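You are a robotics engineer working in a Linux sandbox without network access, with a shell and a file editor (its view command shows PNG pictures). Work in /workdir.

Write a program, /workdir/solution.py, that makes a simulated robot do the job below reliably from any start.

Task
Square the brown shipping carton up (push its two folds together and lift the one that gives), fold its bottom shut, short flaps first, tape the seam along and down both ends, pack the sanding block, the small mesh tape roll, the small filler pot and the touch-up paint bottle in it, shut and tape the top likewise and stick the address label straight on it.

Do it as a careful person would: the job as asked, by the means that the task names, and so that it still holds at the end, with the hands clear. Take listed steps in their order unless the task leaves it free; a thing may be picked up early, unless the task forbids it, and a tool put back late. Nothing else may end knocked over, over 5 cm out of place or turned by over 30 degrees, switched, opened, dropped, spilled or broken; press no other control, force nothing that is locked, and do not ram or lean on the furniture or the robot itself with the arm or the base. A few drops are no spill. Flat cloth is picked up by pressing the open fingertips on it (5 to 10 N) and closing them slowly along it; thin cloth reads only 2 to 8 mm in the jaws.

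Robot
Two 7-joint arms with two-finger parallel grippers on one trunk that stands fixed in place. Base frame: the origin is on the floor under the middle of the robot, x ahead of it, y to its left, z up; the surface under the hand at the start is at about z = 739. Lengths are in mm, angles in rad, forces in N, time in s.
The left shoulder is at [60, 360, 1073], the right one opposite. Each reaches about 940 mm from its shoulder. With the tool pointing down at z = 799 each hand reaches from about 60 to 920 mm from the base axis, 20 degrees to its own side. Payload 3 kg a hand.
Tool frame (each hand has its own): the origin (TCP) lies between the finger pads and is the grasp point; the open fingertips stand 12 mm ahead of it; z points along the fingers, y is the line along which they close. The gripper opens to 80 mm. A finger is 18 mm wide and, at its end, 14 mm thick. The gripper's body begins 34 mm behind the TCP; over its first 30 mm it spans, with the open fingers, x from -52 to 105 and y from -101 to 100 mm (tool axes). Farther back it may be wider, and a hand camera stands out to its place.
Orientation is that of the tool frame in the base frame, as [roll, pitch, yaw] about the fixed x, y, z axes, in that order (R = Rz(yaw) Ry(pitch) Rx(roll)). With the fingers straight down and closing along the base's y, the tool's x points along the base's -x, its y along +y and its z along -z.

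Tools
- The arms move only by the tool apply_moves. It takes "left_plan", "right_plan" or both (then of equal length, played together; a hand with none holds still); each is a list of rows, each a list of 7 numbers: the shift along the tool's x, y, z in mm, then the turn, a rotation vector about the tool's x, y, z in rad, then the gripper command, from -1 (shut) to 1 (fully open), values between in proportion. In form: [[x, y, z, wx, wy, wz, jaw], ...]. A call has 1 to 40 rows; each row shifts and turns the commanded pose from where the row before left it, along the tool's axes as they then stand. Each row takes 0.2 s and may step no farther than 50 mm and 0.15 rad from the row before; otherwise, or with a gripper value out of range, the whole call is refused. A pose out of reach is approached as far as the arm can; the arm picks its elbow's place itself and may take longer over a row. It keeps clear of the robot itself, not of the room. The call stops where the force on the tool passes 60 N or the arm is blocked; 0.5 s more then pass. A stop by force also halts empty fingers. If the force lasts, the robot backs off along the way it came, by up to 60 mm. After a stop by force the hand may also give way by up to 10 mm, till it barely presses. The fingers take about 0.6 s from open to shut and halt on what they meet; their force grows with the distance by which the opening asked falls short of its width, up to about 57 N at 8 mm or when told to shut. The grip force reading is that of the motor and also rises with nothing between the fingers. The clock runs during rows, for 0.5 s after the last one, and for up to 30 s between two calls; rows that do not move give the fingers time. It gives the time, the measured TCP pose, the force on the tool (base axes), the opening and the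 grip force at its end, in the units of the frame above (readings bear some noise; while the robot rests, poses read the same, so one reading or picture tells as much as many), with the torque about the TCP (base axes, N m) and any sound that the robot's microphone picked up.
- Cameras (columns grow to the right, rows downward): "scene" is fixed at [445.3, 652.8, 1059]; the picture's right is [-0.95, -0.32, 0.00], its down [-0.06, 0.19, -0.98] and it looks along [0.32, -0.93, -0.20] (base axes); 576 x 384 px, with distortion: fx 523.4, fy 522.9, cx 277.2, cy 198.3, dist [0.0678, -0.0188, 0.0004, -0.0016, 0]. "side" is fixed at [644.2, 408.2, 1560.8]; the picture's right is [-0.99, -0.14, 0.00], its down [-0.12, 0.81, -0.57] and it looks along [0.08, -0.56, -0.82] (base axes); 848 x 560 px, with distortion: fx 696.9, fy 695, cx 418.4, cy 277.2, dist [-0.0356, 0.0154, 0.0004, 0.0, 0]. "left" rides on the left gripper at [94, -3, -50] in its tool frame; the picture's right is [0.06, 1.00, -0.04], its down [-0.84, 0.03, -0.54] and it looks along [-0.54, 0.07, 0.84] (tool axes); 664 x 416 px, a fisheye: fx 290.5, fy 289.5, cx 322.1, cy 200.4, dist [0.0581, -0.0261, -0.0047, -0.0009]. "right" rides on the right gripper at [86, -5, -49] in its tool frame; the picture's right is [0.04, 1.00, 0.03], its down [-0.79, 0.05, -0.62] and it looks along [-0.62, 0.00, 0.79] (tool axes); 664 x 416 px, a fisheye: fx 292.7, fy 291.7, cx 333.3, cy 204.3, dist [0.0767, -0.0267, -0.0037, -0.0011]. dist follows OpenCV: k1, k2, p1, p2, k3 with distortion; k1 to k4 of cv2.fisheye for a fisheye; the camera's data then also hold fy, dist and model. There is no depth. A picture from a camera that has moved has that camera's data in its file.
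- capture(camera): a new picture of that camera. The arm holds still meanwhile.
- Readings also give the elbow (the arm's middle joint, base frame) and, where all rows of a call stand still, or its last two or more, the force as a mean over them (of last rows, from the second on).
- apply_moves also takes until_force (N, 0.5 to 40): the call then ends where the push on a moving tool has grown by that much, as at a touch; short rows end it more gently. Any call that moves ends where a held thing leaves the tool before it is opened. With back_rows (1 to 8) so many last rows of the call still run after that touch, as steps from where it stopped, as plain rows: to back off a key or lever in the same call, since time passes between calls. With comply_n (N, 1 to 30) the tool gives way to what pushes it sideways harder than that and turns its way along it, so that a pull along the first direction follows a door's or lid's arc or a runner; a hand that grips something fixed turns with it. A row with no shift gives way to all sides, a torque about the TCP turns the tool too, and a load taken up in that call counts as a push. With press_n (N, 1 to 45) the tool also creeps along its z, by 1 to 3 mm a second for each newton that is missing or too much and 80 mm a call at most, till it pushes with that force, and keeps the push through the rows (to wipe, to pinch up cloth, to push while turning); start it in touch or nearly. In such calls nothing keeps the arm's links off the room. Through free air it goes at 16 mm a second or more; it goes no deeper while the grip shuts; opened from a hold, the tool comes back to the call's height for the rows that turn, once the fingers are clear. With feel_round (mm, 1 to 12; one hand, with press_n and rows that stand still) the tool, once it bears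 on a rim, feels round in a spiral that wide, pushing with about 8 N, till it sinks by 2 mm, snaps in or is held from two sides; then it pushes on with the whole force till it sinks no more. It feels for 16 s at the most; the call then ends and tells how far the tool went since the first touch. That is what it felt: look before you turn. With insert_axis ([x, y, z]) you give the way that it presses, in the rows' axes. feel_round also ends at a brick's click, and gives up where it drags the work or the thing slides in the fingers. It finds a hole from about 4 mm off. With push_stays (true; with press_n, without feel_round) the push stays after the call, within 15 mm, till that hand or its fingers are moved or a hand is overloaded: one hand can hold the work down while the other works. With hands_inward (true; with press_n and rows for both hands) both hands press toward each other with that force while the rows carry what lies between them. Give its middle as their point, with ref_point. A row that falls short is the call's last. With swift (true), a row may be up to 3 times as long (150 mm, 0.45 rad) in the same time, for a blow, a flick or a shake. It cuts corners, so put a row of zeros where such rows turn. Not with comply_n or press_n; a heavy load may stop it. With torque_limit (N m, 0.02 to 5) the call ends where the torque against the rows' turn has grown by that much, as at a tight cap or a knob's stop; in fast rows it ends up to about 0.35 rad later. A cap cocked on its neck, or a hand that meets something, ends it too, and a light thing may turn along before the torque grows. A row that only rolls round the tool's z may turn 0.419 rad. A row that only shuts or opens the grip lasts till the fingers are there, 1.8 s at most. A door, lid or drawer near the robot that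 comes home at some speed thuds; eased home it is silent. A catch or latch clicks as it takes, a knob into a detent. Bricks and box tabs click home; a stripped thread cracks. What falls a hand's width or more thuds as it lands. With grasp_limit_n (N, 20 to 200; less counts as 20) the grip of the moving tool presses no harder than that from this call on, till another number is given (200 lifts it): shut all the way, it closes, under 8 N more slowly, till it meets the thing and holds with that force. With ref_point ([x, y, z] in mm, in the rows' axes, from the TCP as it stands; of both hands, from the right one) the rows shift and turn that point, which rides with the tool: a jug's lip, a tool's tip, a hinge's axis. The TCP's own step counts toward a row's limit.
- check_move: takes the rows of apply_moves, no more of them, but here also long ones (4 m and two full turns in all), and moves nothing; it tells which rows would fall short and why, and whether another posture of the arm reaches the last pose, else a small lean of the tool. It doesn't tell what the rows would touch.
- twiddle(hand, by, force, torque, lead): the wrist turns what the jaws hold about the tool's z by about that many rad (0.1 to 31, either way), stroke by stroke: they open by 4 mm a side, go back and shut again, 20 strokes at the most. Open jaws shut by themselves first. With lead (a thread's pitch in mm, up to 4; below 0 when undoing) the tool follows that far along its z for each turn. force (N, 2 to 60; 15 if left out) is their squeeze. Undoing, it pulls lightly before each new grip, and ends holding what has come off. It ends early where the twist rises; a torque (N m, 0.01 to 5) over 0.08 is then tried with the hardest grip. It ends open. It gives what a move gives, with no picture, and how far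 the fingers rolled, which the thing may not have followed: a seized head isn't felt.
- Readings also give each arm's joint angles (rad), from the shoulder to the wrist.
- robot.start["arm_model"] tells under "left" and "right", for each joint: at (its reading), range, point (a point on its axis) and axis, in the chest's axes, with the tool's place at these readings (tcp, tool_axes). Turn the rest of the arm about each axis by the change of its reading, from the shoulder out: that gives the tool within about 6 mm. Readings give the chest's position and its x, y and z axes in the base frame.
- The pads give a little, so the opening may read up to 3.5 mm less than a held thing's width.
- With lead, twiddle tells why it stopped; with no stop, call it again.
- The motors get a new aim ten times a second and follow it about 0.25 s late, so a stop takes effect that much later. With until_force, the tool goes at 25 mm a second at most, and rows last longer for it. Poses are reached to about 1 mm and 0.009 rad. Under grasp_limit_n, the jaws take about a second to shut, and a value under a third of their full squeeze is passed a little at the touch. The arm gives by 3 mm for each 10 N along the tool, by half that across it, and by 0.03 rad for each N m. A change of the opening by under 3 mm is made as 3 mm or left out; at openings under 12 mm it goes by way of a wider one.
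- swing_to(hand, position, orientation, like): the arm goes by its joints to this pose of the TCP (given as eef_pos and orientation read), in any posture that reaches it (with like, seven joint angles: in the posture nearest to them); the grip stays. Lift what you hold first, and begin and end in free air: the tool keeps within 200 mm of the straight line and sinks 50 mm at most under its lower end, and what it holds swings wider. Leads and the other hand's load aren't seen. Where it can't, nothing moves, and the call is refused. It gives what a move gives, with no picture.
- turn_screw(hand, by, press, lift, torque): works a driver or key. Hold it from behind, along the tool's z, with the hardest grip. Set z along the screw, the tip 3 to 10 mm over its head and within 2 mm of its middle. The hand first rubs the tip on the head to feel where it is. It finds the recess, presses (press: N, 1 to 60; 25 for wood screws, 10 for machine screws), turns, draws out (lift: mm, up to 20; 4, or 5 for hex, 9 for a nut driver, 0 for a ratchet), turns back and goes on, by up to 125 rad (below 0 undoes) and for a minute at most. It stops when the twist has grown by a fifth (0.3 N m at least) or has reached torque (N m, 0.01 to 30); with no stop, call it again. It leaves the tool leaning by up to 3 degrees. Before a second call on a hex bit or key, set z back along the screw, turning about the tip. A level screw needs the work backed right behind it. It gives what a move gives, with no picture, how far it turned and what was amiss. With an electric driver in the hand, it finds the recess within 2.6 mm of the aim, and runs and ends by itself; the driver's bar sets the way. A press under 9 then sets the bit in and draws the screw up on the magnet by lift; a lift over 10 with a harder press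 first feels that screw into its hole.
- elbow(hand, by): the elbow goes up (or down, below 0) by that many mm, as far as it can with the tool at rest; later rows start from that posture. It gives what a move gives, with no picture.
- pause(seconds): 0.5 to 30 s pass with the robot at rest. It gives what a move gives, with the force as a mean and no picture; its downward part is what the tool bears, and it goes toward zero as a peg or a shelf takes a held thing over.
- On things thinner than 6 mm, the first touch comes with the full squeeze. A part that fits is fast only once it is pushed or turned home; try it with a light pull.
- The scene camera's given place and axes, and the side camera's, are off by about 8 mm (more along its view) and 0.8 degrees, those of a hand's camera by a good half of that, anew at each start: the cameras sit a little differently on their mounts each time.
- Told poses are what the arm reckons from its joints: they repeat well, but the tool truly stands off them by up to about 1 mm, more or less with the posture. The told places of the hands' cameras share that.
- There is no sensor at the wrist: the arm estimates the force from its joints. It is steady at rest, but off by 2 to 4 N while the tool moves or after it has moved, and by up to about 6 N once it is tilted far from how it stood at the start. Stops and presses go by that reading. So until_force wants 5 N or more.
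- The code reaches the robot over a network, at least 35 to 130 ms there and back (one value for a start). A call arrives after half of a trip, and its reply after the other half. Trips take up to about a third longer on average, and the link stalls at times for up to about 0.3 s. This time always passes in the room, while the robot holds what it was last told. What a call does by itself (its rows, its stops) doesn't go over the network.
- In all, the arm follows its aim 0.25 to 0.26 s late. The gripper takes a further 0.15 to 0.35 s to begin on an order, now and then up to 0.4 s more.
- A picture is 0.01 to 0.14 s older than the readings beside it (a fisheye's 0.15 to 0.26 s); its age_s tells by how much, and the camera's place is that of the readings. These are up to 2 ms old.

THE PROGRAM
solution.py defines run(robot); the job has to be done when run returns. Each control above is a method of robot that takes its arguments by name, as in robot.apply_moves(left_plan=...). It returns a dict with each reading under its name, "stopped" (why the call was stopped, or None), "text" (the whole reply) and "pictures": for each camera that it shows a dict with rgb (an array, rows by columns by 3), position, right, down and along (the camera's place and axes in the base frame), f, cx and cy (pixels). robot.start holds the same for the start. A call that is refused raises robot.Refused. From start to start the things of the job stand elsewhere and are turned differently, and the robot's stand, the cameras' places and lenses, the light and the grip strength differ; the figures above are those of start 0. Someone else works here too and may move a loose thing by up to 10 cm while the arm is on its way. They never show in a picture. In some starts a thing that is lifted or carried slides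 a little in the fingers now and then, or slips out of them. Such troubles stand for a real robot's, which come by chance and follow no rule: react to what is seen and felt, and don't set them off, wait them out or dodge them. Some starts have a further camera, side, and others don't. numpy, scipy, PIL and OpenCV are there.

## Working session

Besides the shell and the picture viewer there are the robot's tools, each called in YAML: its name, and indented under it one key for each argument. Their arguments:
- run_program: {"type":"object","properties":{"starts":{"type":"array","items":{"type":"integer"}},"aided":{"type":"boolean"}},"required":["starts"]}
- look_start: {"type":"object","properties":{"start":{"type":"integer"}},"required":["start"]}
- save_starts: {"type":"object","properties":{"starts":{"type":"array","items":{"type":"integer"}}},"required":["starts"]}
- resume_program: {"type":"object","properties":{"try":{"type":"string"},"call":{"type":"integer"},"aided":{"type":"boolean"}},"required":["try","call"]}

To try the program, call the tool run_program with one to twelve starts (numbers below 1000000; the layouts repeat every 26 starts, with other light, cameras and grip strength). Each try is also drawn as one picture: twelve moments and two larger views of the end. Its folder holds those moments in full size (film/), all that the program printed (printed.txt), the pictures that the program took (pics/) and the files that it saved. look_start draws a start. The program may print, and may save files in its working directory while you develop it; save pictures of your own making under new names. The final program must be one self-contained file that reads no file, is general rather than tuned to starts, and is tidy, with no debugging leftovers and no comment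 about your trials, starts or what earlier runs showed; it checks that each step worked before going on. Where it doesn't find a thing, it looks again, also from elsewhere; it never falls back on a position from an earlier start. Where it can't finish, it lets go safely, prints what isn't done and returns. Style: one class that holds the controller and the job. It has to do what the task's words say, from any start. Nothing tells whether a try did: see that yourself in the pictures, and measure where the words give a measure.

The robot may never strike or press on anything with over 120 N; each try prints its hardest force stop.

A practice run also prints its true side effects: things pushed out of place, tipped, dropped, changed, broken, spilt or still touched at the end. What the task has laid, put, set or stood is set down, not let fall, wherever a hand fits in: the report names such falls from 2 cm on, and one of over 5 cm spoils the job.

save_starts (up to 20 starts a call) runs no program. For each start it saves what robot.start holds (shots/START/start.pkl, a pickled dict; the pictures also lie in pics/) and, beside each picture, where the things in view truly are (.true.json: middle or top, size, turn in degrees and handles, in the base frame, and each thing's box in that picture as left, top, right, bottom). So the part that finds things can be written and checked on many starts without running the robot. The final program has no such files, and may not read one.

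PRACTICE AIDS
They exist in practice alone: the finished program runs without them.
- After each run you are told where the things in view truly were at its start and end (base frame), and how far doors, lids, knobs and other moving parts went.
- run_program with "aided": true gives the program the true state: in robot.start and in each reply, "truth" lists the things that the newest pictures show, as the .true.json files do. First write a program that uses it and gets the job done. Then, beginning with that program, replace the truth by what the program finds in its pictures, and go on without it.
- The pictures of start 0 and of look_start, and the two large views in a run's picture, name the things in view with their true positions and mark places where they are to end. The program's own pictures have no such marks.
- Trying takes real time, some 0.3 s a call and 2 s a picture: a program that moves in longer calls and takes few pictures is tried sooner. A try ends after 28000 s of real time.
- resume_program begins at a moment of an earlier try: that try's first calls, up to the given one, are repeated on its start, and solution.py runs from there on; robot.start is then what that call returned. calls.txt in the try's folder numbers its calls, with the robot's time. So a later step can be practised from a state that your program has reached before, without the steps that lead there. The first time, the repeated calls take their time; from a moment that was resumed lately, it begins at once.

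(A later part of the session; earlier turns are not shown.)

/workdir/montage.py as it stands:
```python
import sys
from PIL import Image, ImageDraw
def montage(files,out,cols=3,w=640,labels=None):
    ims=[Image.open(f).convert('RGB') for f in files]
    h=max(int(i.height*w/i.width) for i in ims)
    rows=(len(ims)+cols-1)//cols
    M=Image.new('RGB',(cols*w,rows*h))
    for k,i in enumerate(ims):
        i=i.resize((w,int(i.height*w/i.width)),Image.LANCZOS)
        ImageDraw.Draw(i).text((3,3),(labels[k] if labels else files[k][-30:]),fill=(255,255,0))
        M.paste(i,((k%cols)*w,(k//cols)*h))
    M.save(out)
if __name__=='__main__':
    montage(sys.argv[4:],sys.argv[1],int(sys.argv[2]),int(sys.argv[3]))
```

View /tmp/m1.png

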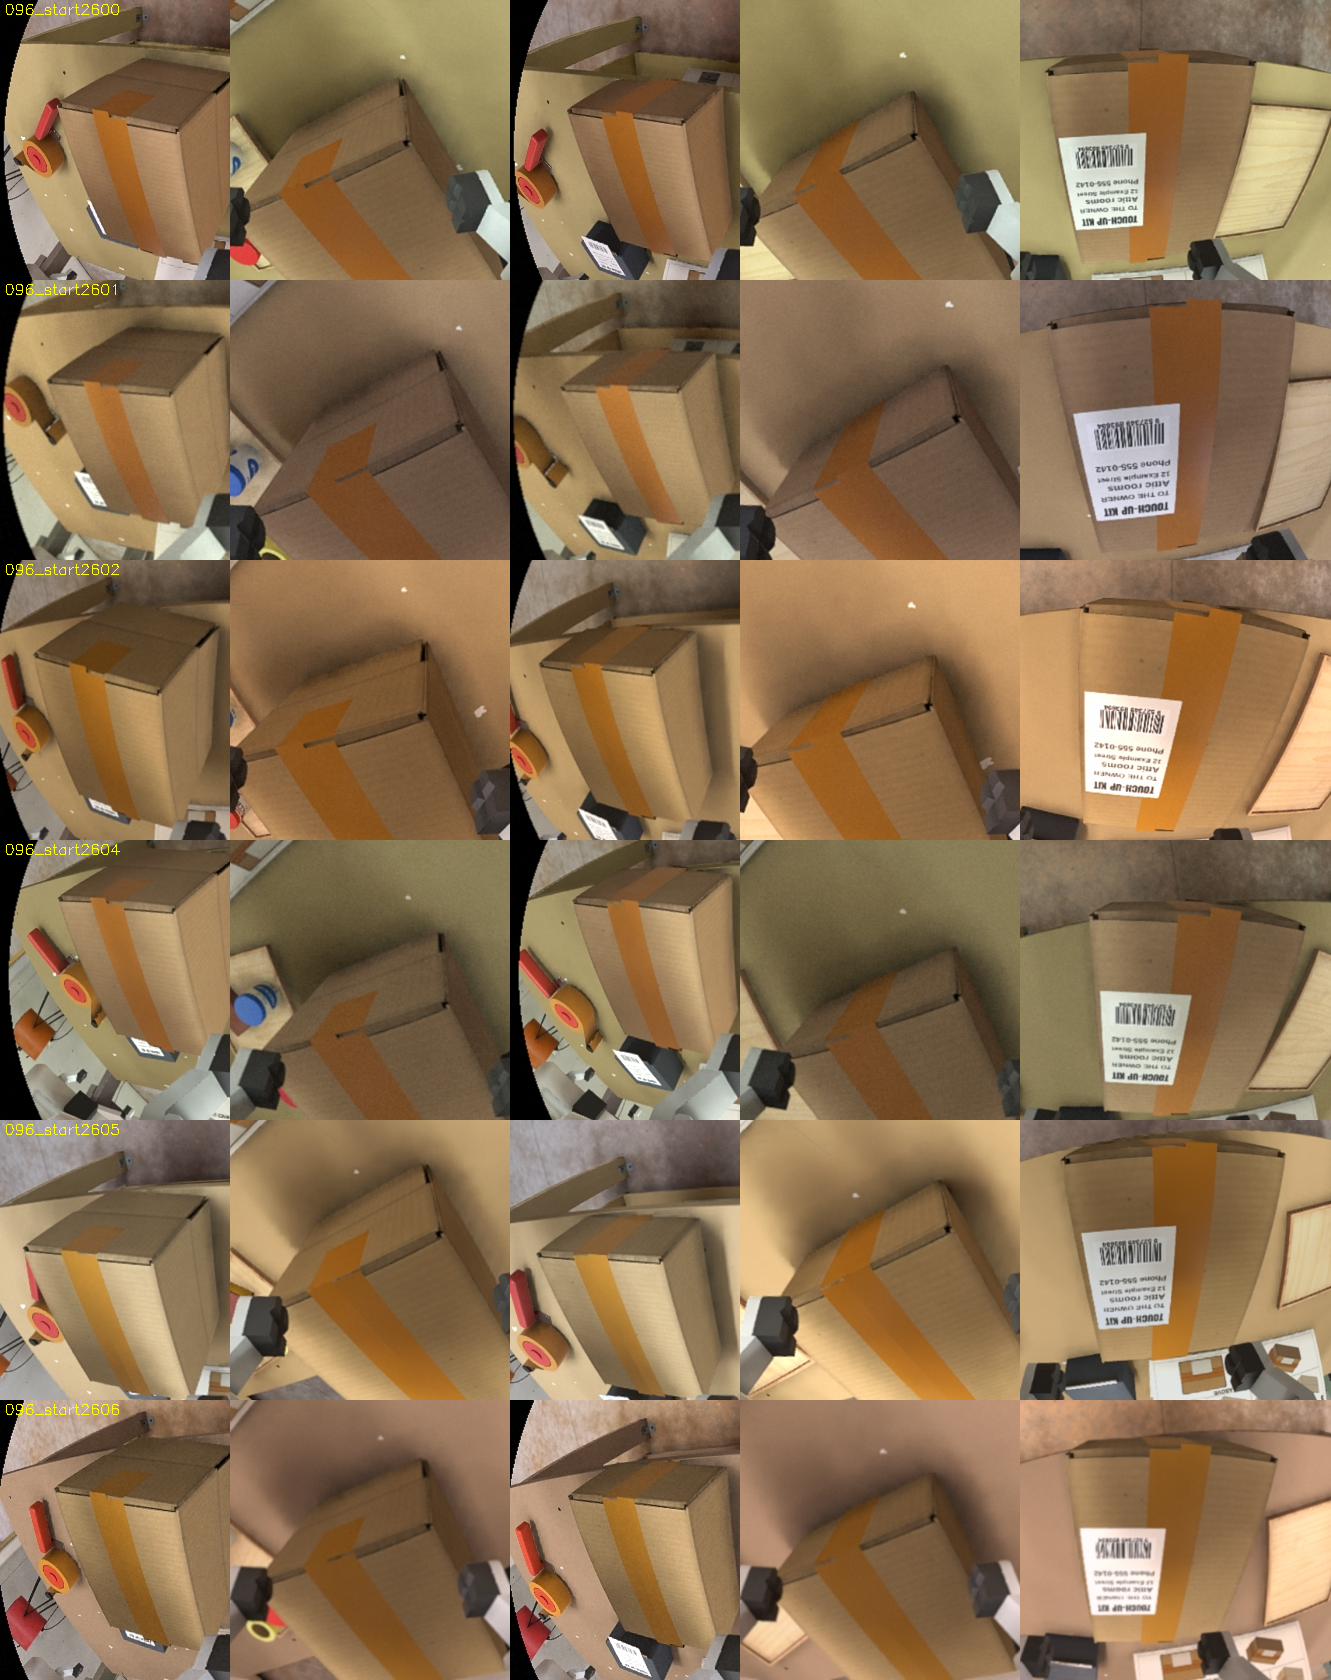

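View /tmp/m2.png

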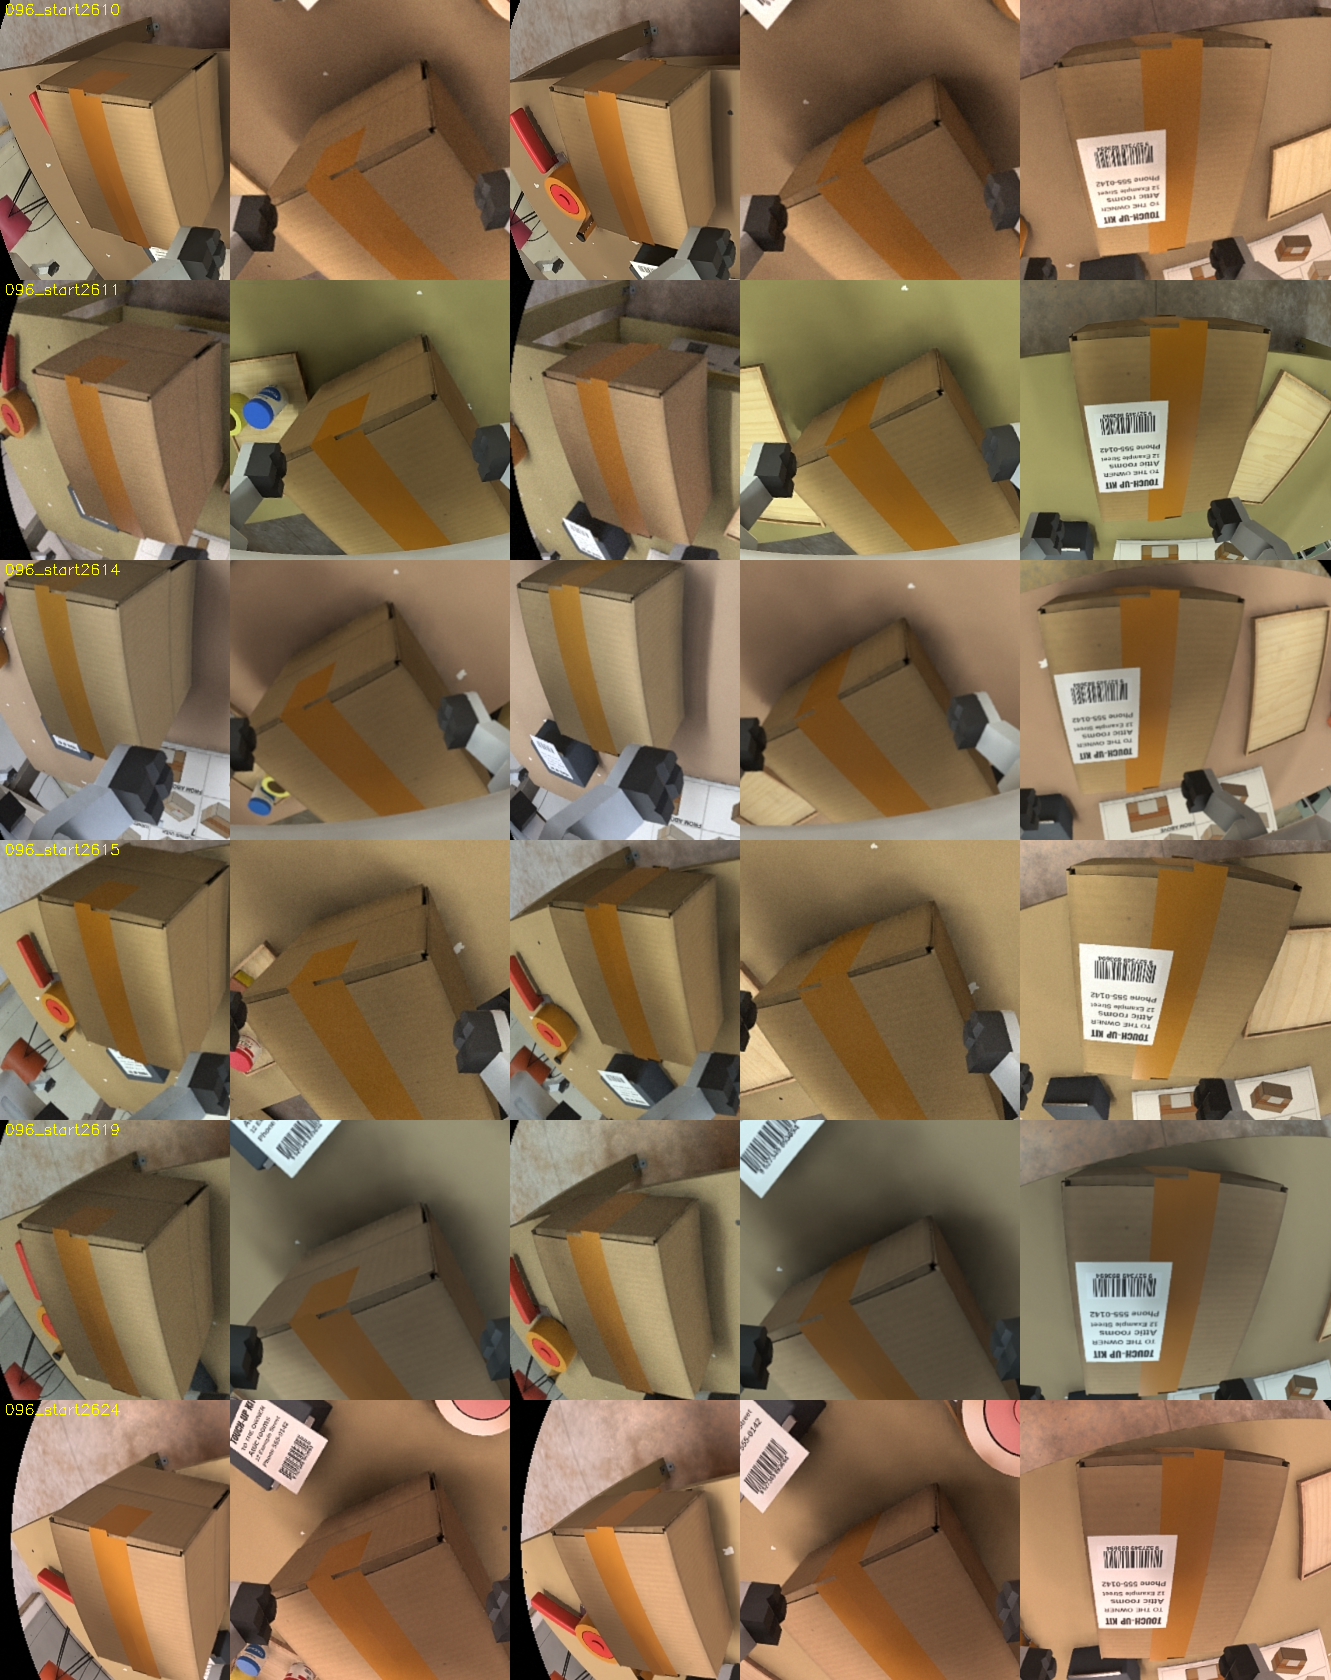

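```bash
cd /workdir/runs/096_start2614 && grep -n -i "left the tool\|stopped" calls.txt | cut -c1-200 | tail -8; sed -n '1,3p' calls.txt | cut -c1-200; ls pics | sort -n | tail -22 | tr '\n' ' '; cd /workdir && python3 montage.py /tmp/m.png 2 560 runs/096_start2614/pics/237_left.png runs/096_start2614/pics/601_left.png
```

```text
1 0.1 s check_move
2 2.3 s apply_moves
3 3.4 s pause
602_right.json 602_right.png 611_left.json 611_left.png 612_right.json 612_right.png 616_right.json 616_right.png 620_right.json 620_right.png 624_right.json 624_right.png 628_right.json 628_right.png 636_left.json 636_left.png 658_left.json 658_left.png 659_right.json 659_right.png 667_right.json 667_right.png 
```

View /tmp/m.png

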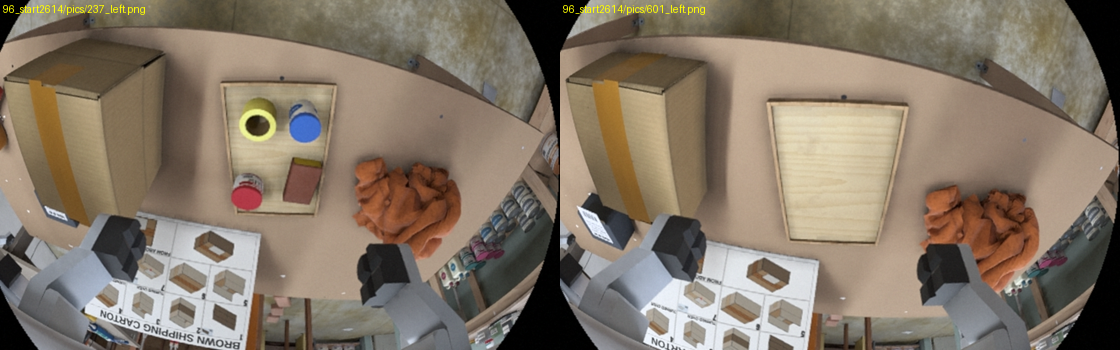

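```bash
cd /workdir/runs/096_start2614 && ls pics | grep png | sort -n | sed 's/.png//; s/_left/L/; s/_right/R/' | tr '\n' ' '
```

```text
000L 000R 000_scene 000_side 004L 005R 010L 011R 016L 017R 021L 022R 027L 028R 111L 112R 120L 136L 158R 162R 173R 180L 195R 197R 237L 238R 248L 249R 279L 280R 285L 289L 296L 306R 323L 324R 329L 333L 340L 350R 367L 368R 372L 377L 383L 393R 410L 411R 416L 420L 426L 437R 453L 454R 488R 492R 518R 522R 526R 530R 540R 547L 561R 563R 601L 602R 611L 612R 616R 620R 624R 628R 636L 658L 659R 667R 
```

run_program:
  starts: [2603,2607,2608,2609,2612,2613,2616,2617,2618,2620,2623,2625]

```text
start 2603: the program ran to its end; ended at 837 s after 636 calls; force stops 0; side effects: none; picture: runs/097_start2603/film.png
truly, at the start (base frame, mm): brown shipping carton middle [718.0, 0.0, 747.0], turned -106.0 degrees; sanding block middle [834.0, 336.0, 764.0], turned 117.0 degrees; brown shipping carton inside top [675.0, 12.0, 834.0], turned -106.0 degrees; small mesh tape roll middle [851.0, 246.0, 773.0], turned 169.0 degrees; small filler pot middle [743.0, 225.0, 779.0], turned -99.0 degrees; touch-up paint bottle middle [709.0, 293.0, 782.0], turned 180.0 degrees; address label middle [893.0, -265.0, 821.0], turned -109.0 degrees; brown shipping carton right bottom flap middle [575.0, -172.0, 750.0], turned to -0.0 degrees (shut 90.0, open 0.0); brown shipping carton back bottom flap middle [581.0, -137.0, 757.0], turned to 0.0 degrees (shut 90.0, open 0.0); brown shipping carton right wall middle [661.0, -197.0, 750.0], turned to 2.0 degrees (shut 90.0, open 0.0); brown shipping carton back wall middle [671.0, -163.0, 757.0], turned to 178.0 degrees (shut 90.0, open 0.0); brown shipping carton right top flap middle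 [748.0, -222.0, 750.0], turned to -0.0 degrees (shut 90.0, open 0.0); brown shipping carton back top flap middle [761.0, -189.0, 757.0], turned to 0.0 degrees (shut 90.0, open 0.0); brown shipping carton left bottom flap middle [641.0, 59.0, 754.0], turned to 0.0 degrees (shut 90.0, open 0.0); red tape gun middle [686.0, -433.0, 774.0], turned -17.0 degrees; brown shipping carton front bottom flap middle [628.0, 26.0, 747.0], turned to 0.0 degrees (shut 90.0, open 0.0)
truly, at the end (base frame, mm): brown shipping carton middle [674.0, 32.0, 798.0], turned -11.0 degrees; sanding block middle [664.0, -16.0, 821.0], turned 169.0 degrees; brown shipping carton inside top [658.0, -53.0, 753.0], turned -11.0 degrees; small mesh tape roll middle [602.0, -75.0, 775.0], turned 127.0 degrees; small filler pot middle [665.0, -18.0, 777.0], turned 29.0 degrees; touch-up paint bottle middle [679.0, -88.0, 782.0], turned 141.0 degrees; address label middle [656.0, -98.0, 850.0], turned -101.0 degrees; brown shipping carton back top flap middle [655.0, -97.0, 848.0], turned to 90.2 degrees (shut 90.0, open 0.0); brown shipping carton left top flap middle [584.0, -38.0, 845.0], turned to 90.0 degrees (shut 90.0, open 0.0); brown shipping carton front top flap middle [666.0, -10.0, 848.0], turned to 90.2 degrees (shut 90.0, open 0.0); brown shipping carton right top flap middle [738.0, -69.0, 845.0], turned to 90.0 degrees (shut 90.0, open 0.0); brown shipping carton back wall middle [647.0, -139.0, 798.0], turned to 91.7 degrees (shut 90.0, open 0.0); brown shipping carton left wall middle [541.0, -31.0, 798.0], turned to 88.3 degrees (shut 90.0, open 0.0); brown shipping carton left bottom flap middle [584.0, -38.0, 751.0], turned to 89.7 degrees (shut 90.0, open 0.0); brown shipping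 carton back bottom flap middle [655.0, -97.0, 747.0], turned to 90.0 degrees (shut 90.0, open 0.0); brown shipping carton right wall middle [781.0, -76.0, 798.0], turned to 88.3 degrees (shut 90.0, open 0.0)
truly, parts that move: brown shipping carton right bottom flap turns from 90 (shut) to 0 (open) degrees: -0 at the start, -0 to 93.2 on the way, 89.7 at the end; brown shipping carton back bottom flap turns from 90 (shut) to 0 (open) degrees: 0 at the start, -0.2 to 90.3 on the way, 90 at the end; brown shipping carton right wall turns from 90 (shut) to 0 (open) degrees: 2 at the start, 2 to 90.7 on the way, 88.3 at the end; brown shipping carton back wall turns from 90 (shut) to 0 (open) degrees: 178 at the start, 89.3 to 178 on the way, 91.7 at the end; brown shipping carton right top flap turns from 90 (shut) to 0 (open) degrees: -0 at the start, -0 to 90.4 on the way, 90 at the end; brown shipping carton back top flap turns from 90 (shut) to 0 (open) degrees: 0 at the start, 0 to 90.3 on the way, 90.2 at the end; brown shipping carton left bottom flap turns from 90 (shut) to 0 (open) degrees: 0 at the start, 0 to 96.4 on the way, 89.7 at the end; brown shipping carton front bottom flap turns from 90 (shut) to 0 (open) degrees: 0 at the start, -4.2 to 90.4 on the way, 90 at the end
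Trying again: stopped in row 4 (left hand): the held thing left the tool; the commanded pose is now the measured one.
The label sits 1 mm from the middle of the flap, turned by 0.0 degrees.
The carton is packed, taped and labelled.

start 2607: the program ran to its end; ended at 463 s after 379 calls; force stops 0; side effects: none; picture: runs/097_start2607/film.png
truly, at the start (base frame, mm): brown shipping carton middle [716.0, -37.0, 740.0], turned -80.0 degrees; sanding block middle [647.0, 234.0, 759.0], turned 127.0 degrees; brown shipping carton inside top [672.0, -44.0, 827.0], turned -80.0 degrees; small mesh tape roll middle [752.0, 323.0, 768.0], turned -20.0 degrees; small filler pot middle [765.0, 240.0, 773.0], turned 167.0 degrees; touch-up paint bottle middle [612.0, 323.0, 774.0], turned 98.0 degrees; address label middle [955.0, -223.0, 814.0], turned -77.0 degrees; brown shipping carton front bottom flap middle [623.0, -53.0, 740.0], turned to 0.0 degrees (shut 90.0, open 0.0); brown shipping carton left bottom flap middle [621.0, -17.0, 747.0], turned to 0.0 degrees (shut 90.0, open 0.0); brown shipping carton back bottom flap middle [652.0, -220.0, 750.0], turned to 0.0 degrees (shut 90.0, open 0.0); brown shipping carton right bottom flap middle [662.0, -254.0, 743.0], turned to -0.0 degrees (shut 90.0, open 0.0); brown shipping carton left wall middle [710.0, -2.0, 747.0], turned to 2.0 degrees (shut 90.0, open 0.0); brown shipping carton back wall middle [745.0, -204.0, 750.0], turned to 178.0 degrees (shut 90.0, open 0.0); brown shipping carton right wall middle [751.0, -239.0, 743.0], turned to 2.0 degrees (shut 90.0, open 0.0); touch-up goods board middle [690.0, 279.0, 745.0], turned -84.0 degrees; brown shipping carton left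 top flap middle [799.0, 13.0, 747.0], turned to 0.0 degrees (shut 90.0, open 0.0)
truly, at the end (base frame, mm): brown shipping carton middle [664.0, -41.0, 875.0], turned 170.0 degrees; sanding block middle [647.0, 234.0, 759.0], turned 127.0 degrees; brown shipping carton inside top [649.0, -126.0, 920.0], turned 170.0 degrees; small mesh tape roll middle [752.0, 323.0, 768.0], turned -20.0 degrees; small filler pot middle [765.0, 240.0, 773.0], turned 167.0 degrees; touch-up paint bottle middle [612.0, 323.0, 774.0], turned 98.0 degrees; address label middle [955.0, -223.0, 814.0], turned -77.0 degrees; red tape gun middle [795.0, -439.0, 768.0], turned 61.0 degrees; brown shipping carton front bottom flap middle [658.0, -74.0, 953.0], turned to 51.5 degrees (shut 90.0, open 0.0); brown shipping carton right bottom flap middle [568.0, -113.0, 923.0], turned to 88.7 degrees (shut 90.0, open 0.0); brown shipping carton right wall middle [526.0, -104.0, 875.0], turned to 88.0 degrees (shut 90.0, open 0.0); brown shipping carton back bottom flap middle [633.0, -181.0, 957.0], turned to 44.6 degrees (shut 90.0, open 0.0); brown shipping carton back wall middle [628.0, -211.0, 875.0], turned to 92.0 degrees (shut 90.0, open 0.0); brown shipping carton left bottom flap middle [723.0, -138.0, 923.0], turned to 88.8 degrees (shut 90.0, open 0.0); brown shipping carton left wall middle [766.0, -147.0, 875.0], turned to 88.0 degrees (shut 90.0, open 0.0); brown shipping carton front top flap middle [664.0, -41.0, 781.0], turned to 0.8 degrees (shut 90.0, open 0.0)
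truly, parts that move: brown shipping carton front bottom flap turns from 90 (shut) to 0 (open) degrees: 0 at the start, -9 to 90.3 on the way, 51.5 at the end; brown shipping carton left bottom flap turns from 90 (shut) to 0 (open) degrees: 0 at the start, 0 to 93.3 on the way, 88.8 at the end; brown shipping carton back bottom flap turns from 90 (shut) to 0 (open) degrees: 0 at the start, -2.4 to 90.3 on the way, 44.6 at the end; brown shipping carton right bottom flap turns from 90 (shut) to 0 (open) degrees: -0 at the start, -0 to 91.8 on the way, 88.7 at the end; brown shipping carton left wall turns from 90 (shut) to 0 (open) degrees: 2 at the start, 2 to 90.9 on the way, 88 at the end; brown shipping carton back wall turns from 90 (shut) to 0 (open) degrees: 178 at the start, 89.1 to 178 on the way, 92 at the end; brown shipping carton right wall turns from 90 (shut) to 0 (open) degrees: 2 at the start, 2 to 90.9 on the way, 88 at the end; brown shipping carton left top flap turns from 90 (shut) to 0 (open) degrees: 0 at the start, 0 to 0.1 on the way, 0 at the end
Trying again: the tape gun has moved in the fingers.
Trying again: the tape gun has moved in the fingers.
Trying again: the tape gun has moved in the fingers.
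Trying again: the tape gun has moved in the fingers.
Trying again: the tape gun has moved in the fingers.
Stopped: the tape gun has moved in the fingers. Not done: taping its bottom, turning it over, packing the goods, folding its top, taping its top, sticking the label on

start 2608: the program ran to its end; ended at 733 s after 615 calls; force stops 0; side effects: none; picture: runs/097_start2608/film.png
truly, at the start (base frame, mm): brown shipping carton middle [670.0, -77.0, 737.0], turned -107.0 degrees; sanding block middle [687.0, 216.0, 754.0], turned 61.0 degrees; brown shipping carton inside top [628.0, -64.0, 824.0], turned -107.0 degrees; small mesh tape roll middle [688.0, 297.0, 765.0], turned -178.0 degrees; small filler pot middle [836.0, 300.0, 767.0], turned -134.0 degrees; touch-up paint bottle middle [812.0, 216.0, 775.0], turned 78.0 degrees; address label middle [884.0, -267.0, 810.0], turned -86.0 degrees; brown shipping carton back wall middle [620.0, -239.0, 747.0], turned to 178.0 degrees (shut 90.0, open 0.0); brown shipping carton back bottom flap middle [530.0, -211.0, 747.0], turned to 0.0 degrees (shut 90.0, open 0.0); brown shipping carton back top flap middle [710.0, -267.0, 747.0], turned to 0.0 degrees (shut 90.0, open 0.0); touch-up goods board middle [763.0, 259.0, 741.0], turned -96.0 degrees; brown shipping carton front bottom flap middle [581.0, -49.0, 737.0], turned to 0.0 degrees (shut 90.0, open 0.0); brown shipping carton left wall middle [681.0, -43.0, 744.0], turned to 2.0 degrees (shut 90.0, open 0.0); brown shipping carton front top flap middle [760.0, -105.0, 737.0], turned to 0.0 degrees (shut 90.0, open 0.0); brown shipping carton left bottom flap middle [595.0, -17.0, 744.0], turned to 0.0 degrees (shut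 90.0, open 0.0); brown shipping carton left top flap middle [767.0, -70.0, 744.0], turned to 0.0 degrees (shut 90.0, open 0.0)
truly, at the end (base frame, mm): brown shipping carton middle [664.0, -36.0, 788.0], turned -10.0 degrees; sanding block middle [653.0, -87.0, 808.0], turned 172.0 degrees; brown shipping carton inside top [649.0, -121.0, 743.0], turned -10.0 degrees; small mesh tape roll middle [587.0, -143.0, 766.0], turned 156.0 degrees; small filler pot middle [654.0, -89.0, 764.0], turned 6.0 degrees; touch-up paint bottle middle [669.0, -160.0, 774.0], turned 40.0 degrees; address label middle [650.0, -165.0, 840.0], turned -100.0 degrees; brown shipping carton back top flap middle [648.0, -165.0, 838.0], turned to 90.2 degrees (shut 90.0, open 0.0); brown shipping carton left top flap middle [575.0, -107.0, 834.0], turned to 90.0 degrees (shut 90.0, open 0.0); brown shipping carton front top flap middle [656.0, -78.0, 838.0], turned to 90.2 degrees (shut 90.0, open 0.0); brown shipping carton back wall middle [641.0, -208.0, 788.0], turned to 92.3 degrees (shut 90.0, open 0.0); brown shipping carton left wall middle [532.0, -101.0, 788.0], turned to 87.7 degrees (shut 90.0, open 0.0); brown shipping carton left bottom flap middle [575.0, -107.0, 741.0], turned to 89.7 degrees (shut 90.0, open 0.0); brown shipping carton back bottom flap middle [648.0, -165.0, 737.0], turned to 90.0 degrees (shut 90.0, open 0.0); brown shipping carton right wall middle [772.0, -142.0, 788.0], turned to 87.7 degrees (shut 90.0, open 0.0); brown shipping carton front bottom flap middle [656.0, -78.0, 737.0], turned to 90.0 degrees (shut 90.0, open 0.0)
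truly, parts that move: brown shipping carton back wall turns from 90 (shut) to 0 (open) degrees: 178 at the start, 88.3 to 178 on the way, 92.3 at the end; brown shipping carton back bottom flap turns from 90 (shut) to 0 (open) degrees: 0 at the start, 0 to 90.3 on the way, 90 at the end; brown shipping carton back top flap turns from 90 (shut) to 0 (open) degrees: 0 at the start, -0.4 to 90.3 on the way, 90.2 at the end; brown shipping carton front bottom flap turns from 90 (shut) to 0 (open) degrees: 0 at the start, -4.5 to 90.3 on the way, 90 at the end; brown shipping carton left wall turns from 90 (shut) to 0 (open) degrees: 2 at the start, 2 to 91.8 on the way, 87.7 at the end; brown shipping carton front top flap turns from 90 (shut) to 0 (open) degrees: 0 at the start, -0.2 to 90.3 on the way, 90.2 at the end; brown shipping carton left bottom flap turns from 90 (shut) to 0 (open) degrees: 0 at the start, 0 to 96 on the way, 89.7 at the end; brown shipping carton left top flap turns from 90 (shut) to 0 (open) degrees: 0 at the start, 0 to 91.6 on the way, 90 at the end
The label sits 4 mm from the middle of the flap, turned by 0.1 degrees.
The carton is packed, taped and labelled.

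start 2609: the program ran to its end; ended at 813 s after 656 calls; force stops 0; side effects: none; picture: runs/097_start2609/film.png
truly, at the start (base frame, mm): brown shipping carton middle [683.0, -114.0, 733.0], turned -114.0 degrees; sanding block middle [761.0, 168.0, 750.0], turned 162.0 degrees; brown shipping carton inside top [642.0, -96.0, 820.0], turned -114.0 degrees; small mesh tape roll middle [798.0, 283.0, 761.0], turned -73.0 degrees; small filler pot middle [718.0, 332.0, 763.0], turned -121.0 degrees; touch-up paint bottle middle [697.0, 201.0, 769.0], turned -43.0 degrees; address label middle [868.0, -306.0, 806.0], turned -107.0 degrees; brown shipping carton back bottom flap middle [529.0, -232.0, 743.0], turned to 0.0 degrees (shut 90.0, open 0.0); brown shipping carton right bottom flap middle [518.0, -266.0, 736.0], turned to -0.0 degrees (shut 90.0, open 0.0); touch-up goods board middle [742.0, 225.0, 737.0], turned -17.0 degrees; brown shipping carton back wall middle [615.0, -269.0, 743.0], turned to 178.0 degrees (shut 90.0, open 0.0); brown shipping carton front bottom flap middle [597.0, -76.0, 733.0], turned to 0.0 degrees (shut 90.0, open 0.0); brown shipping carton left bottom flap middle [615.0, -46.0, 740.0], turned to 0.0 degrees (shut 90.0, open 0.0); brown shipping carton back top flap middle [701.0, -307.0, 743.0], turned to 0.0 degrees (shut 90.0, open 0.0); brown shipping carton left wall middle [697.0, -82.0, 740.0], turned to 2.0 degrees (shut 90.0, open 0.0); brown shipping carton front top flap middle [769.0, -152.0, 733.0], turned to 0.0 degrees (shut 90.0, open 0.0)
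truly, at the end (base frame, mm): brown shipping carton middle [657.0, -19.0, 783.0], turned -10.0 degrees; sanding block middle [648.0, -69.0, 805.0], turned -10.0 degrees; brown shipping carton inside top [642.0, -105.0, 739.0], turned -10.0 degrees; small mesh tape roll middle [579.0, -126.0, 763.0], turned -114.0 degrees; small filler pot middle [650.0, -69.0, 761.0], turned 19.0 degrees; touch-up paint bottle middle [663.0, -138.0, 769.0], turned -81.0 degrees; address label middle [639.0, -150.0, 836.0], turned -100.0 degrees; brown shipping carton back top flap middle [640.0, -149.0, 834.0], turned to 90.2 degrees (shut 90.0, open 0.0); brown shipping carton left top flap middle [567.0, -90.0, 830.0], turned to 90.0 degrees (shut 90.0, open 0.0); brown shipping carton front top flap middle [649.0, -62.0, 834.0], turned to 90.2 degrees (shut 90.0, open 0.0); brown shipping carton back wall middle [632.0, -191.0, 783.0], turned to 92.1 degrees (shut 90.0, open 0.0); brown shipping carton left wall middle [525.0, -83.0, 783.0], turned to 87.9 degrees (shut 90.0, open 0.0); brown shipping carton left bottom flap middle [567.0, -90.0, 737.0], turned to 89.7 degrees (shut 90.0, open 0.0); brown shipping carton back bottom flap middle [640.0, -149.0, 733.0], turned to 90.0 degrees (shut 90.0, open 0.0); brown shipping carton right wall middle [764.0, -127.0, 783.0], turned to 87.9 degrees (shut 90.0, open 0.0); brown shipping carton front bottom flap middle [649.0, -62.0, 733.0], turned to 90.0 degrees (shut 90.0, open 0.0)
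truly, parts that move: brown shipping carton back bottom flap turns from 90 (shut) to 0 (open) degrees: 0 at the start, -0.1 to 90.3 on the way, 90 at the end; brown shipping carton right bottom flap turns from 90 (shut) to 0 (open) degrees: -0 at the start, -0 to 93.8 on the way, 89.7 at the end; brown shipping carton back wall turns from 90 (shut) to 0 (open) degrees: 178 at the start, 90 to 178 on the way, 92.1 at the end; brown shipping carton front bottom flap turns from 90 (shut) to 0 (open) degrees: 0 at the start, -3.9 to 90.3 on the way, 90 at the end; brown shipping carton left bottom flap turns from 90 (shut) to 0 (open) degrees: 0 at the start, 0 to 95 on the way, 89.7 at the end; brown shipping carton back top flap turns from 90 (shut) to 0 (open) degrees: 0 at the start, 0 to 90.3 on the way, 90.2 at the end; brown shipping carton left wall turns from 90 (shut) to 0 (open) degrees: 2 at the start, 2 to 90 on the way, 87.9 at the end; brown shipping carton front top flap turns from 90 (shut) to 0 (open) degrees: 0 at the start, -1.5 to 90.3 on the way, 90.2 at the end
The label sits 0 mm from the middle of the flap, turned by 0.4 degrees.
The carton is packed, taped and labelled.

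start 2612: the program ran to its end; ended at 928 s after 709 calls; force stops 0; side effects: none; picture: runs/097_start2612/film.png
truly, at the start (base frame, mm): brown shipping carton middle [686.0, 55.0, 745.0], turned -87.0 degrees; sanding block middle [857.0, 401.0, 762.0], turned 63.0 degrees; brown shipping carton inside top [642.0, 53.0, 832.0], turned -87.0 degrees; small mesh tape roll middle [887.0, 317.0, 772.0], turned 113.0 degrees; small filler pot middle [729.0, 311.0, 774.0], turned 29.0 degrees; touch-up paint bottle middle [705.0, 420.0, 779.0], turned -174.0 degrees; address label middle [929.0, -190.0, 818.0], turned -92.0 degrees; brown shipping carton back bottom flap middle [601.0, -119.0, 755.0], turned to 0.0 degrees (shut 90.0, open 0.0); brown shipping carton right bottom flap middle [607.0, -154.0, 748.0], turned to -0.0 degrees (shut 90.0, open 0.0); brown shipping carton back wall middle [695.0, -115.0, 755.0], turned to 178.0 degrees (shut 90.0, open 0.0); brown shipping carton back top flap middle [789.0, -110.0, 755.0], turned to 0.0 degrees (shut 90.0, open 0.0); brown shipping carton front bottom flap middle [593.0, 50.0, 745.0], turned to 0.0 degrees (shut 90.0, open 0.0); brown shipping carton left bottom flap middle [595.0, 86.0, 752.0], turned to 0.0 degrees (shut 90.0, open 0.0); brown shipping carton left wall middle [685.0, 90.0, 752.0], turned to 2.0 degrees (shut 90.0, open 0.0); brown shipping carton front top flap middle [780.0, 60.0, 745.0], turned to 0.0 degrees (shut 90.0, open 0.0); brown shipping carton left top flap middle [774.0, 95.0, 752.0], turned to 0.0 degrees (shut 90.0, open 0.0)
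truly, at the end (base frame, mm): brown shipping carton middle [670.0, 54.0, 796.0], turned -11.0 degrees; sanding block middle [660.0, 4.0, 808.0], turned 168.0 degrees; brown shipping carton inside top [654.0, -31.0, 751.0], turned -11.0 degrees; small mesh tape roll middle [591.0, -52.0, 773.0], turned 33.0 degrees; small filler pot middle [659.0, 4.0, 771.0], turned 128.0 degrees; touch-up paint bottle middle [678.0, -70.0, 779.0], turned 145.0 degrees; address label middle [652.0, -78.0, 848.0], turned -101.0 degrees; brown shipping carton back top flap middle [649.0, -75.0, 846.0], turned to 90.2 degrees (shut 90.0, open 0.0); brown shipping carton left top flap middle [578.0, -16.0, 842.0], turned to 90.0 degrees (shut 90.0, open 0.0); brown shipping carton front top flap middle [662.0, 11.0, 846.0], turned to 90.2 degrees (shut 90.0, open 0.0); brown shipping carton back wall middle [640.0, -117.0, 796.0], turned to 91.2 degrees (shut 90.0, open 0.0); brown shipping carton left wall middle [536.0, -9.0, 796.0], turned to 88.8 degrees (shut 90.0, open 0.0); brown shipping carton left bottom flap middle [578.0, -16.0, 749.0], turned to 89.7 degrees (shut 90.0, open 0.0); brown shipping carton back bottom flap middle [649.0, -75.0, 745.0], turned to 90.0 degrees (shut 90.0, open 0.0); brown shipping carton front bottom flap middle [662.0, 11.0, 745.0], turned to 90.0 degrees (shut 90.0, open 0.0); touch-up goods board middle [808.0, 373.0, 749.0], turned 92.0 degrees
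truly, parts that move: brown shipping carton back bottom flap turns from 90 (shut) to 0 (open) degrees: 0 at the start, -0.2 to 90.3 on the way, 90 at the end; brown shipping carton right bottom flap turns from 90 (shut) to 0 (open) degrees: -0 at the start, -0 to 91.9 on the way, 89.7 at the end; brown shipping carton back wall turns from 90 (shut) to 0 (open) degrees: 178 at the start, 89.8 to 178 on the way, 91.2 at the end; brown shipping carton back top flap turns from 90 (shut) to 0 (open) degrees: 0 at the start, -0.1 to 90.3 on the way, 90.2 at the end; brown shipping carton front bottom flap turns from 90 (shut) to 0 (open) degrees: 0 at the start, -4 to 90.3 on the way, 90 at the end; brown shipping carton left bottom flap turns from 90 (shut) to 0 (open) degrees: 0 at the start, 0 to 96.8 on the way, 89.7 at the end; brown shipping carton left wall turns from 90 (shut) to 0 (open) degrees: 2 at the start, 2 to 90.2 on the way, 88.8 at the end; brown shipping carton front top flap turns from 90 (shut) to 0 (open) degrees: 0 at the start, -0.6 to 90.3 on the way, 90.2 at the end
Trying again: stopped in row 17 (right hand): the held thing left the tool; the commanded pose is now the measured one.
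Trying again: stopped in row 4 (left hand): the held thing left the tool; the commanded pose is now the measured one.
Trying again: the pot is not where it was.
The label sits 4 mm from the middle of the flap, turned by 0.5 degrees.
The carton is packed, taped and labelled.

start 2613: the program ran to its end; ended at 770 s after 633 calls; force stops 0; side effects: none; picture: runs/097_start2613/film.png
truly, at the start (base frame, mm): brown shipping carton middle [703.0, -83.0, 740.0], turned -79.0 degrees; sanding block middle [781.0, 278.0, 758.0], turned 83.0 degrees; brown shipping carton inside top [659.0, -91.0, 827.0], turned -79.0 degrees; small mesh tape roll middle [796.0, 168.0, 767.0], turned -168.0 degrees; small filler pot middle [611.0, 196.0, 769.0], turned -165.0 degrees; touch-up paint bottle middle [645.0, 255.0, 774.0], turned 85.0 degrees; address label middle [934.0, -241.0, 814.0], turned -89.0 degrees; brown shipping carton front bottom flap middle [611.0, -101.0, 740.0], turned to 0.0 degrees (shut 90.0, open 0.0); brown shipping carton left bottom flap middle [608.0, -66.0, 747.0], turned to 0.0 degrees (shut 90.0, open 0.0); brown shipping carton back bottom flap middle [643.0, -268.0, 750.0], turned to 0.0 degrees (shut 90.0, open 0.0); orange crew t-shirt middle [724.0, 591.0, 782.0], its own corners (two of the hem, then the upper outer ends) [[631.0, 575.0, 742.0], [733.0, 611.0, 740.0], [655.0, 456.0, 750.0], [650.0, 644.0, 739.0]], the middle of its top edge [836.0, 568.0, 743.0], 12% lying open; brown shipping carton right bottom flap middle [654.0, -301.0, 743.0], turned to -0.0 degrees (shut 90.0, open 0.0); brown shipping carton left wall middle [696.0, -48.0, 747.0], turned to 2.0 degrees (shut 90.0, open 0.0); brown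 shipping carton back wall middle [736.0, -250.0, 750.0], turned to 178.0 degrees (shut 90.0, open 0.0)
truly, at the end (base frame, mm): brown shipping carton middle [668.0, -4.0, 791.0], turned -11.0 degrees; sanding block middle [655.0, -56.0, 806.0], turned 169.0 degrees; brown shipping carton inside top [651.0, -89.0, 746.0], turned -11.0 degrees; small mesh tape roll middle [591.0, -113.0, 768.0], turned 152.0 degrees; small filler pot middle [656.0, -58.0, 767.0], turned -23.0 degrees; touch-up paint bottle middle [673.0, -129.0, 774.0], turned 68.0 degrees; address label middle [652.0, -131.0, 843.0], turned -101.0 degrees; brown shipping carton back top flap middle [646.0, -133.0, 841.0], turned to 90.2 degrees (shut 90.0, open 0.0); brown shipping carton left top flap middle [576.0, -73.0, 838.0], turned to 90.0 degrees (shut 90.0, open 0.0); brown shipping carton front top flap middle [659.0, -46.0, 841.0], turned to 90.2 degrees (shut 90.0, open 0.0); brown shipping carton back wall middle [638.0, -175.0, 791.0], turned to 91.4 degrees (shut 90.0, open 0.0); brown shipping carton left wall middle [533.0, -66.0, 791.0], turned to 88.6 degrees (shut 90.0, open 0.0); brown shipping carton left bottom flap middle [576.0, -73.0, 744.0], turned to 89.7 degrees (shut 90.0, open 0.0); brown shipping carton back bottom flap middle [646.0, -133.0, 740.0], turned to 90.0 degrees (shut 90.0, open 0.0); brown shipping carton front bottom flap middle [659.0, -46.0, 740.0], turned to 90.0 degrees (shut 90.0, open 0.0); touch-up goods board middle [717.0, 222.0, 744.0], turned 90.0 degrees
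truly, parts that move: brown shipping carton front bottom flap turns from 90 (shut) to 0 (open) degrees: 0 at the start, -3.9 to 90.4 on the way, 90 at the end; brown shipping carton left bottom flap turns from 90 (shut) to 0 (open) degrees: 0 at the start, 0 to 97.9 on the way, 89.7 at the end; brown shipping carton back bottom flap turns from 90 (shut) to 0 (open) degrees: 0 at the start, -0.3 to 90.3 on the way, 90 at the end; brown shipping carton right bottom flap turns from 90 (shut) to 0 (open) degrees: -0 at the start, -0 to 93.3 on the way, 89.7 at the end; brown shipping carton left wall turns from 90 (shut) to 0 (open) degrees: 2 at the start, 2 to 90.1 on the way, 88.6 at the end; brown shipping carton back wall turns from 90 (shut) to 0 (open) degrees: 178 at the start, 89.9 to 178 on the way, 91.4 at the end; brown shipping carton left top flap turns from 90 (shut) to 0 (open) degrees: 0 at the start, 0 to 90.7 on the way, 90 at the end; brown shipping carton front top flap turns from 90 (shut) to 0 (open) degrees: 0 at the start, -0.2 to 90.3 on the way, 90.2 at the end
The label sits 5 mm from the middle of the flap, turned by 0.2 degrees.
The carton is packed, taped and labelled.

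start 2616: the program ran to its end; ended at 750 s after 603 calls; force stops 0; side effects: none; picture: runs/097_start2616/film.png
truly, at the start (base frame, mm): brown shipping carton middle [743.0, 10.0, 742.0], turned -110.0 degrees; sanding block middle [780.0, 343.0, 758.0], turned -92.0 degrees; brown shipping carton inside top [701.0, 25.0, 828.0], turned -110.0 degrees; small mesh tape roll middle [607.0, 277.0, 770.0], turned 98.0 degrees; small filler pot middle [737.0, 245.0, 770.0], turned 93.0 degrees; touch-up paint bottle middle [637.0, 363.0, 777.0], turned -168.0 degrees; address label middle [893.0, -174.0, 815.0], turned -81.0 degrees; brown shipping carton right bottom flap middle [589.0, -153.0, 745.0], turned to -0.0 degrees (shut 90.0, open 0.0); brown shipping carton back bottom flap middle [597.0, -119.0, 751.0], turned to 0.0 degrees (shut 90.0, open 0.0); brown shipping carton right wall middle [674.0, -183.0, 745.0], turned to 2.0 degrees (shut 90.0, open 0.0); brown shipping carton back wall middle [686.0, -150.0, 751.0], turned to 178.0 degrees (shut 90.0, open 0.0); brown shipping carton right top flap middle [759.0, -214.0, 745.0], turned to -0.0 degrees (shut 90.0, open 0.0); brown shipping carton back top flap middle [774.0, -182.0, 751.0], turned to 0.0 degrees (shut 90.0, open 0.0); brown shipping carton front bottom flap middle [655.0, 41.0, 742.0], turned to 0.0 degrees (shut 90.0, open 0.0); red tape gun middle [731.0, -381.0, 769.0], turned -8.0 degrees; brown shipping carton left bottom flap middle [670.0, 73.0, 749.0], turned to 0.0 degrees (shut 90.0, open 0.0)
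truly, at the end (base frame, mm): brown shipping carton middle [681.0, 66.0, 792.0], turned -11.0 degrees; sanding block middle [668.0, 14.0, 810.0], turned -11.0 degrees; brown shipping carton inside top [665.0, -20.0, 748.0], turned -11.0 degrees; small mesh tape roll middle [602.0, -44.0, 771.0], turned 60.0 degrees; small filler pot middle [670.0, 13.0, 768.0], turned -127.0 degrees; touch-up paint bottle middle [683.0, -58.0, 776.0], turned 153.0 degrees; address label middle [665.0, -63.0, 845.0], turned -101.0 degrees; brown shipping carton back top flap middle [661.0, -63.0, 843.0], turned to 90.2 degrees (shut 90.0, open 0.0); brown shipping carton left top flap middle [590.0, -4.0, 839.0], turned to 90.0 degrees (shut 90.0, open 0.0); brown shipping carton front top flap middle [673.0, 23.0, 843.0], turned to 90.2 degrees (shut 90.0, open 0.0); brown shipping carton right top flap middle [744.0, -36.0, 839.0], turned to 90.0 degrees (shut 90.0, open 0.0); brown shipping carton back wall middle [653.0, -106.0, 792.0], turned to 91.7 degrees (shut 90.0, open 0.0); brown shipping carton left wall middle [548.0, 3.0, 792.0], turned to 88.3 degrees (shut 90.0, open 0.0); brown shipping carton left bottom flap middle [590.0, -4.0, 745.0], turned to 89.7 degrees (shut 90.0, open 0.0); brown shipping carton back bottom flap middle [661.0, -63.0, 742.0], turned to 90.0 degrees (shut 90.0, open 0.0); brown shipping carton right wall middle [787.0, -44.0, 792.0], turned to 88.3 degrees (shut 90.0, open 0.0)
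truly, parts that move: brown shipping carton right bottom flap turns from 90 (shut) to 0 (open) degrees: -0 at the start, -0 to 93 on the way, 89.7 at the end; brown shipping carton back bottom flap turns from 90 (shut) to 0 (open) degrees: 0 at the start, -0.2 to 90.3 on the way, 90 at the end; brown shipping carton right wall turns from 90 (shut) to 0 (open) degrees: 2 at the start, 2 to 90 on the way, 88.3 at the end; brown shipping carton back wall turns from 90 (shut) to 0 (open) degrees: 178 at the start, 90 to 178 on the way, 91.7 at the end; brown shipping carton right top flap turns from 90 (shut) to 0 (open) degrees: -0 at the start, -0 to 90 on the way, 90 at the end; brown shipping carton back top flap turns from 90 (shut) to 0 (open) degrees: 0 at the start, 0 to 90.3 on the way, 90.2 at the end; brown shipping carton front bottom flap turns from 90 (shut) to 0 (open) degrees: 0 at the start, -4.5 to 90.3 on the way, 90 at the end; brown shipping carton left bottom flap turns from 90 (shut) to 0 (open) degrees: 0 at the start, 0 to 95.8 on the way, 89.7 at the end
The label sits 3 mm from the middle of the flap, turned by 0.3 degrees.
The carton is packed, taped and labelled.

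start 2617: the program ran to its end; ended at 803 s after 643 calls; force stops 0; side effects: none; picture: runs/097_start2617/film.png
truly, at the start (base frame, mm): brown shipping carton middle [711.0, -6.0, 737.0], turned -103.0 degrees; sanding block middle [757.0, 222.0, 753.0], turned 111.0 degrees; brown shipping carton inside top [667.0, 3.0, 823.0], turned -103.0 degrees; small mesh tape roll middle [735.0, 311.0, 766.0], turned 48.0 degrees; small filler pot middle [864.0, 313.0, 766.0], turned -50.0 degrees; touch-up paint bottle middle [889.0, 202.0, 774.0], turned 58.0 degrees; address label middle [947.0, -207.0, 810.0], turned -76.0 degrees; brown shipping carton back bottom flap middle [582.0, -152.0, 746.0], turned to 0.0 degrees (shut 90.0, open 0.0); brown shipping carton right bottom flap middle [578.0, -187.0, 740.0], turned to -0.0 degrees (shut 90.0, open 0.0); brown shipping carton back wall middle [673.0, -172.0, 746.0], turned to 178.0 degrees (shut 90.0, open 0.0); brown shipping carton right wall middle [666.0, -207.0, 740.0], turned to 2.0 degrees (shut 90.0, open 0.0); brown shipping carton front bottom flap middle [619.0, 14.0, 737.0], turned to 0.0 degrees (shut 90.0, open 0.0); brown shipping carton back top flap middle [765.0, -193.0, 746.0], turned to 0.0 degrees (shut 90.0, open 0.0); brown shipping carton right top flap middle [753.0, -226.0, 740.0], turned to -0.0 degrees (shut 90.0, open 0.0); brown shipping carton left bottom flap middle [631.0, 48.0, 744.0], turned to 0.0 degrees (shut 90.0, open 0.0); brown shipping carton left wall middle [718.0, 28.0, 744.0], turned to 2.0 degrees (shut 90.0, open 0.0)
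truly, at the end (base frame, mm): brown shipping carton middle [666.0, -16.0, 787.0], turned -10.0 degrees; sanding block middle [654.0, -69.0, 801.0], turned 170.0 degrees; brown shipping carton inside top [651.0, -102.0, 743.0], turned -10.0 degrees; small mesh tape roll middle [592.0, -126.0, 768.0], turned 5.0 degrees; small filler pot middle [655.0, -70.0, 764.0], turned 70.0 degrees; touch-up paint bottle middle [674.0, -139.0, 763.0], turned -124.0 degrees; address label middle [643.0, -143.0, 840.0], turned -102.0 degrees; brown shipping carton back top flap middle [643.0, -145.0, 838.0], turned to 90.2 degrees (shut 90.0, open 0.0); brown shipping carton left top flap middle [573.0, -88.0, 834.0], turned to 90.0 degrees (shut 90.0, open 0.0); brown shipping carton front top flap middle [658.0, -59.0, 838.0], turned to 90.2 degrees (shut 90.0, open 0.0); brown shipping carton back wall middle [635.0, -187.0, 787.0], turned to 90.2 degrees (shut 90.0, open 0.0); brown shipping carton left wall middle [531.0, -80.0, 787.0], turned to 89.8 degrees (shut 90.0, open 0.0); brown shipping carton left bottom flap middle [573.0, -88.0, 740.0], turned to 89.7 degrees (shut 90.0, open 0.0); brown shipping carton back bottom flap middle [643.0, -145.0, 737.0], turned to 90.0 degrees (shut 90.0, open 0.0); brown shipping carton front bottom flap middle [658.0, -59.0, 737.0], turned to 90.0 degrees (shut 90.0, open 0.0); red tape gun middle [765.0, -392.0, 764.0], turned -12.0 degrees
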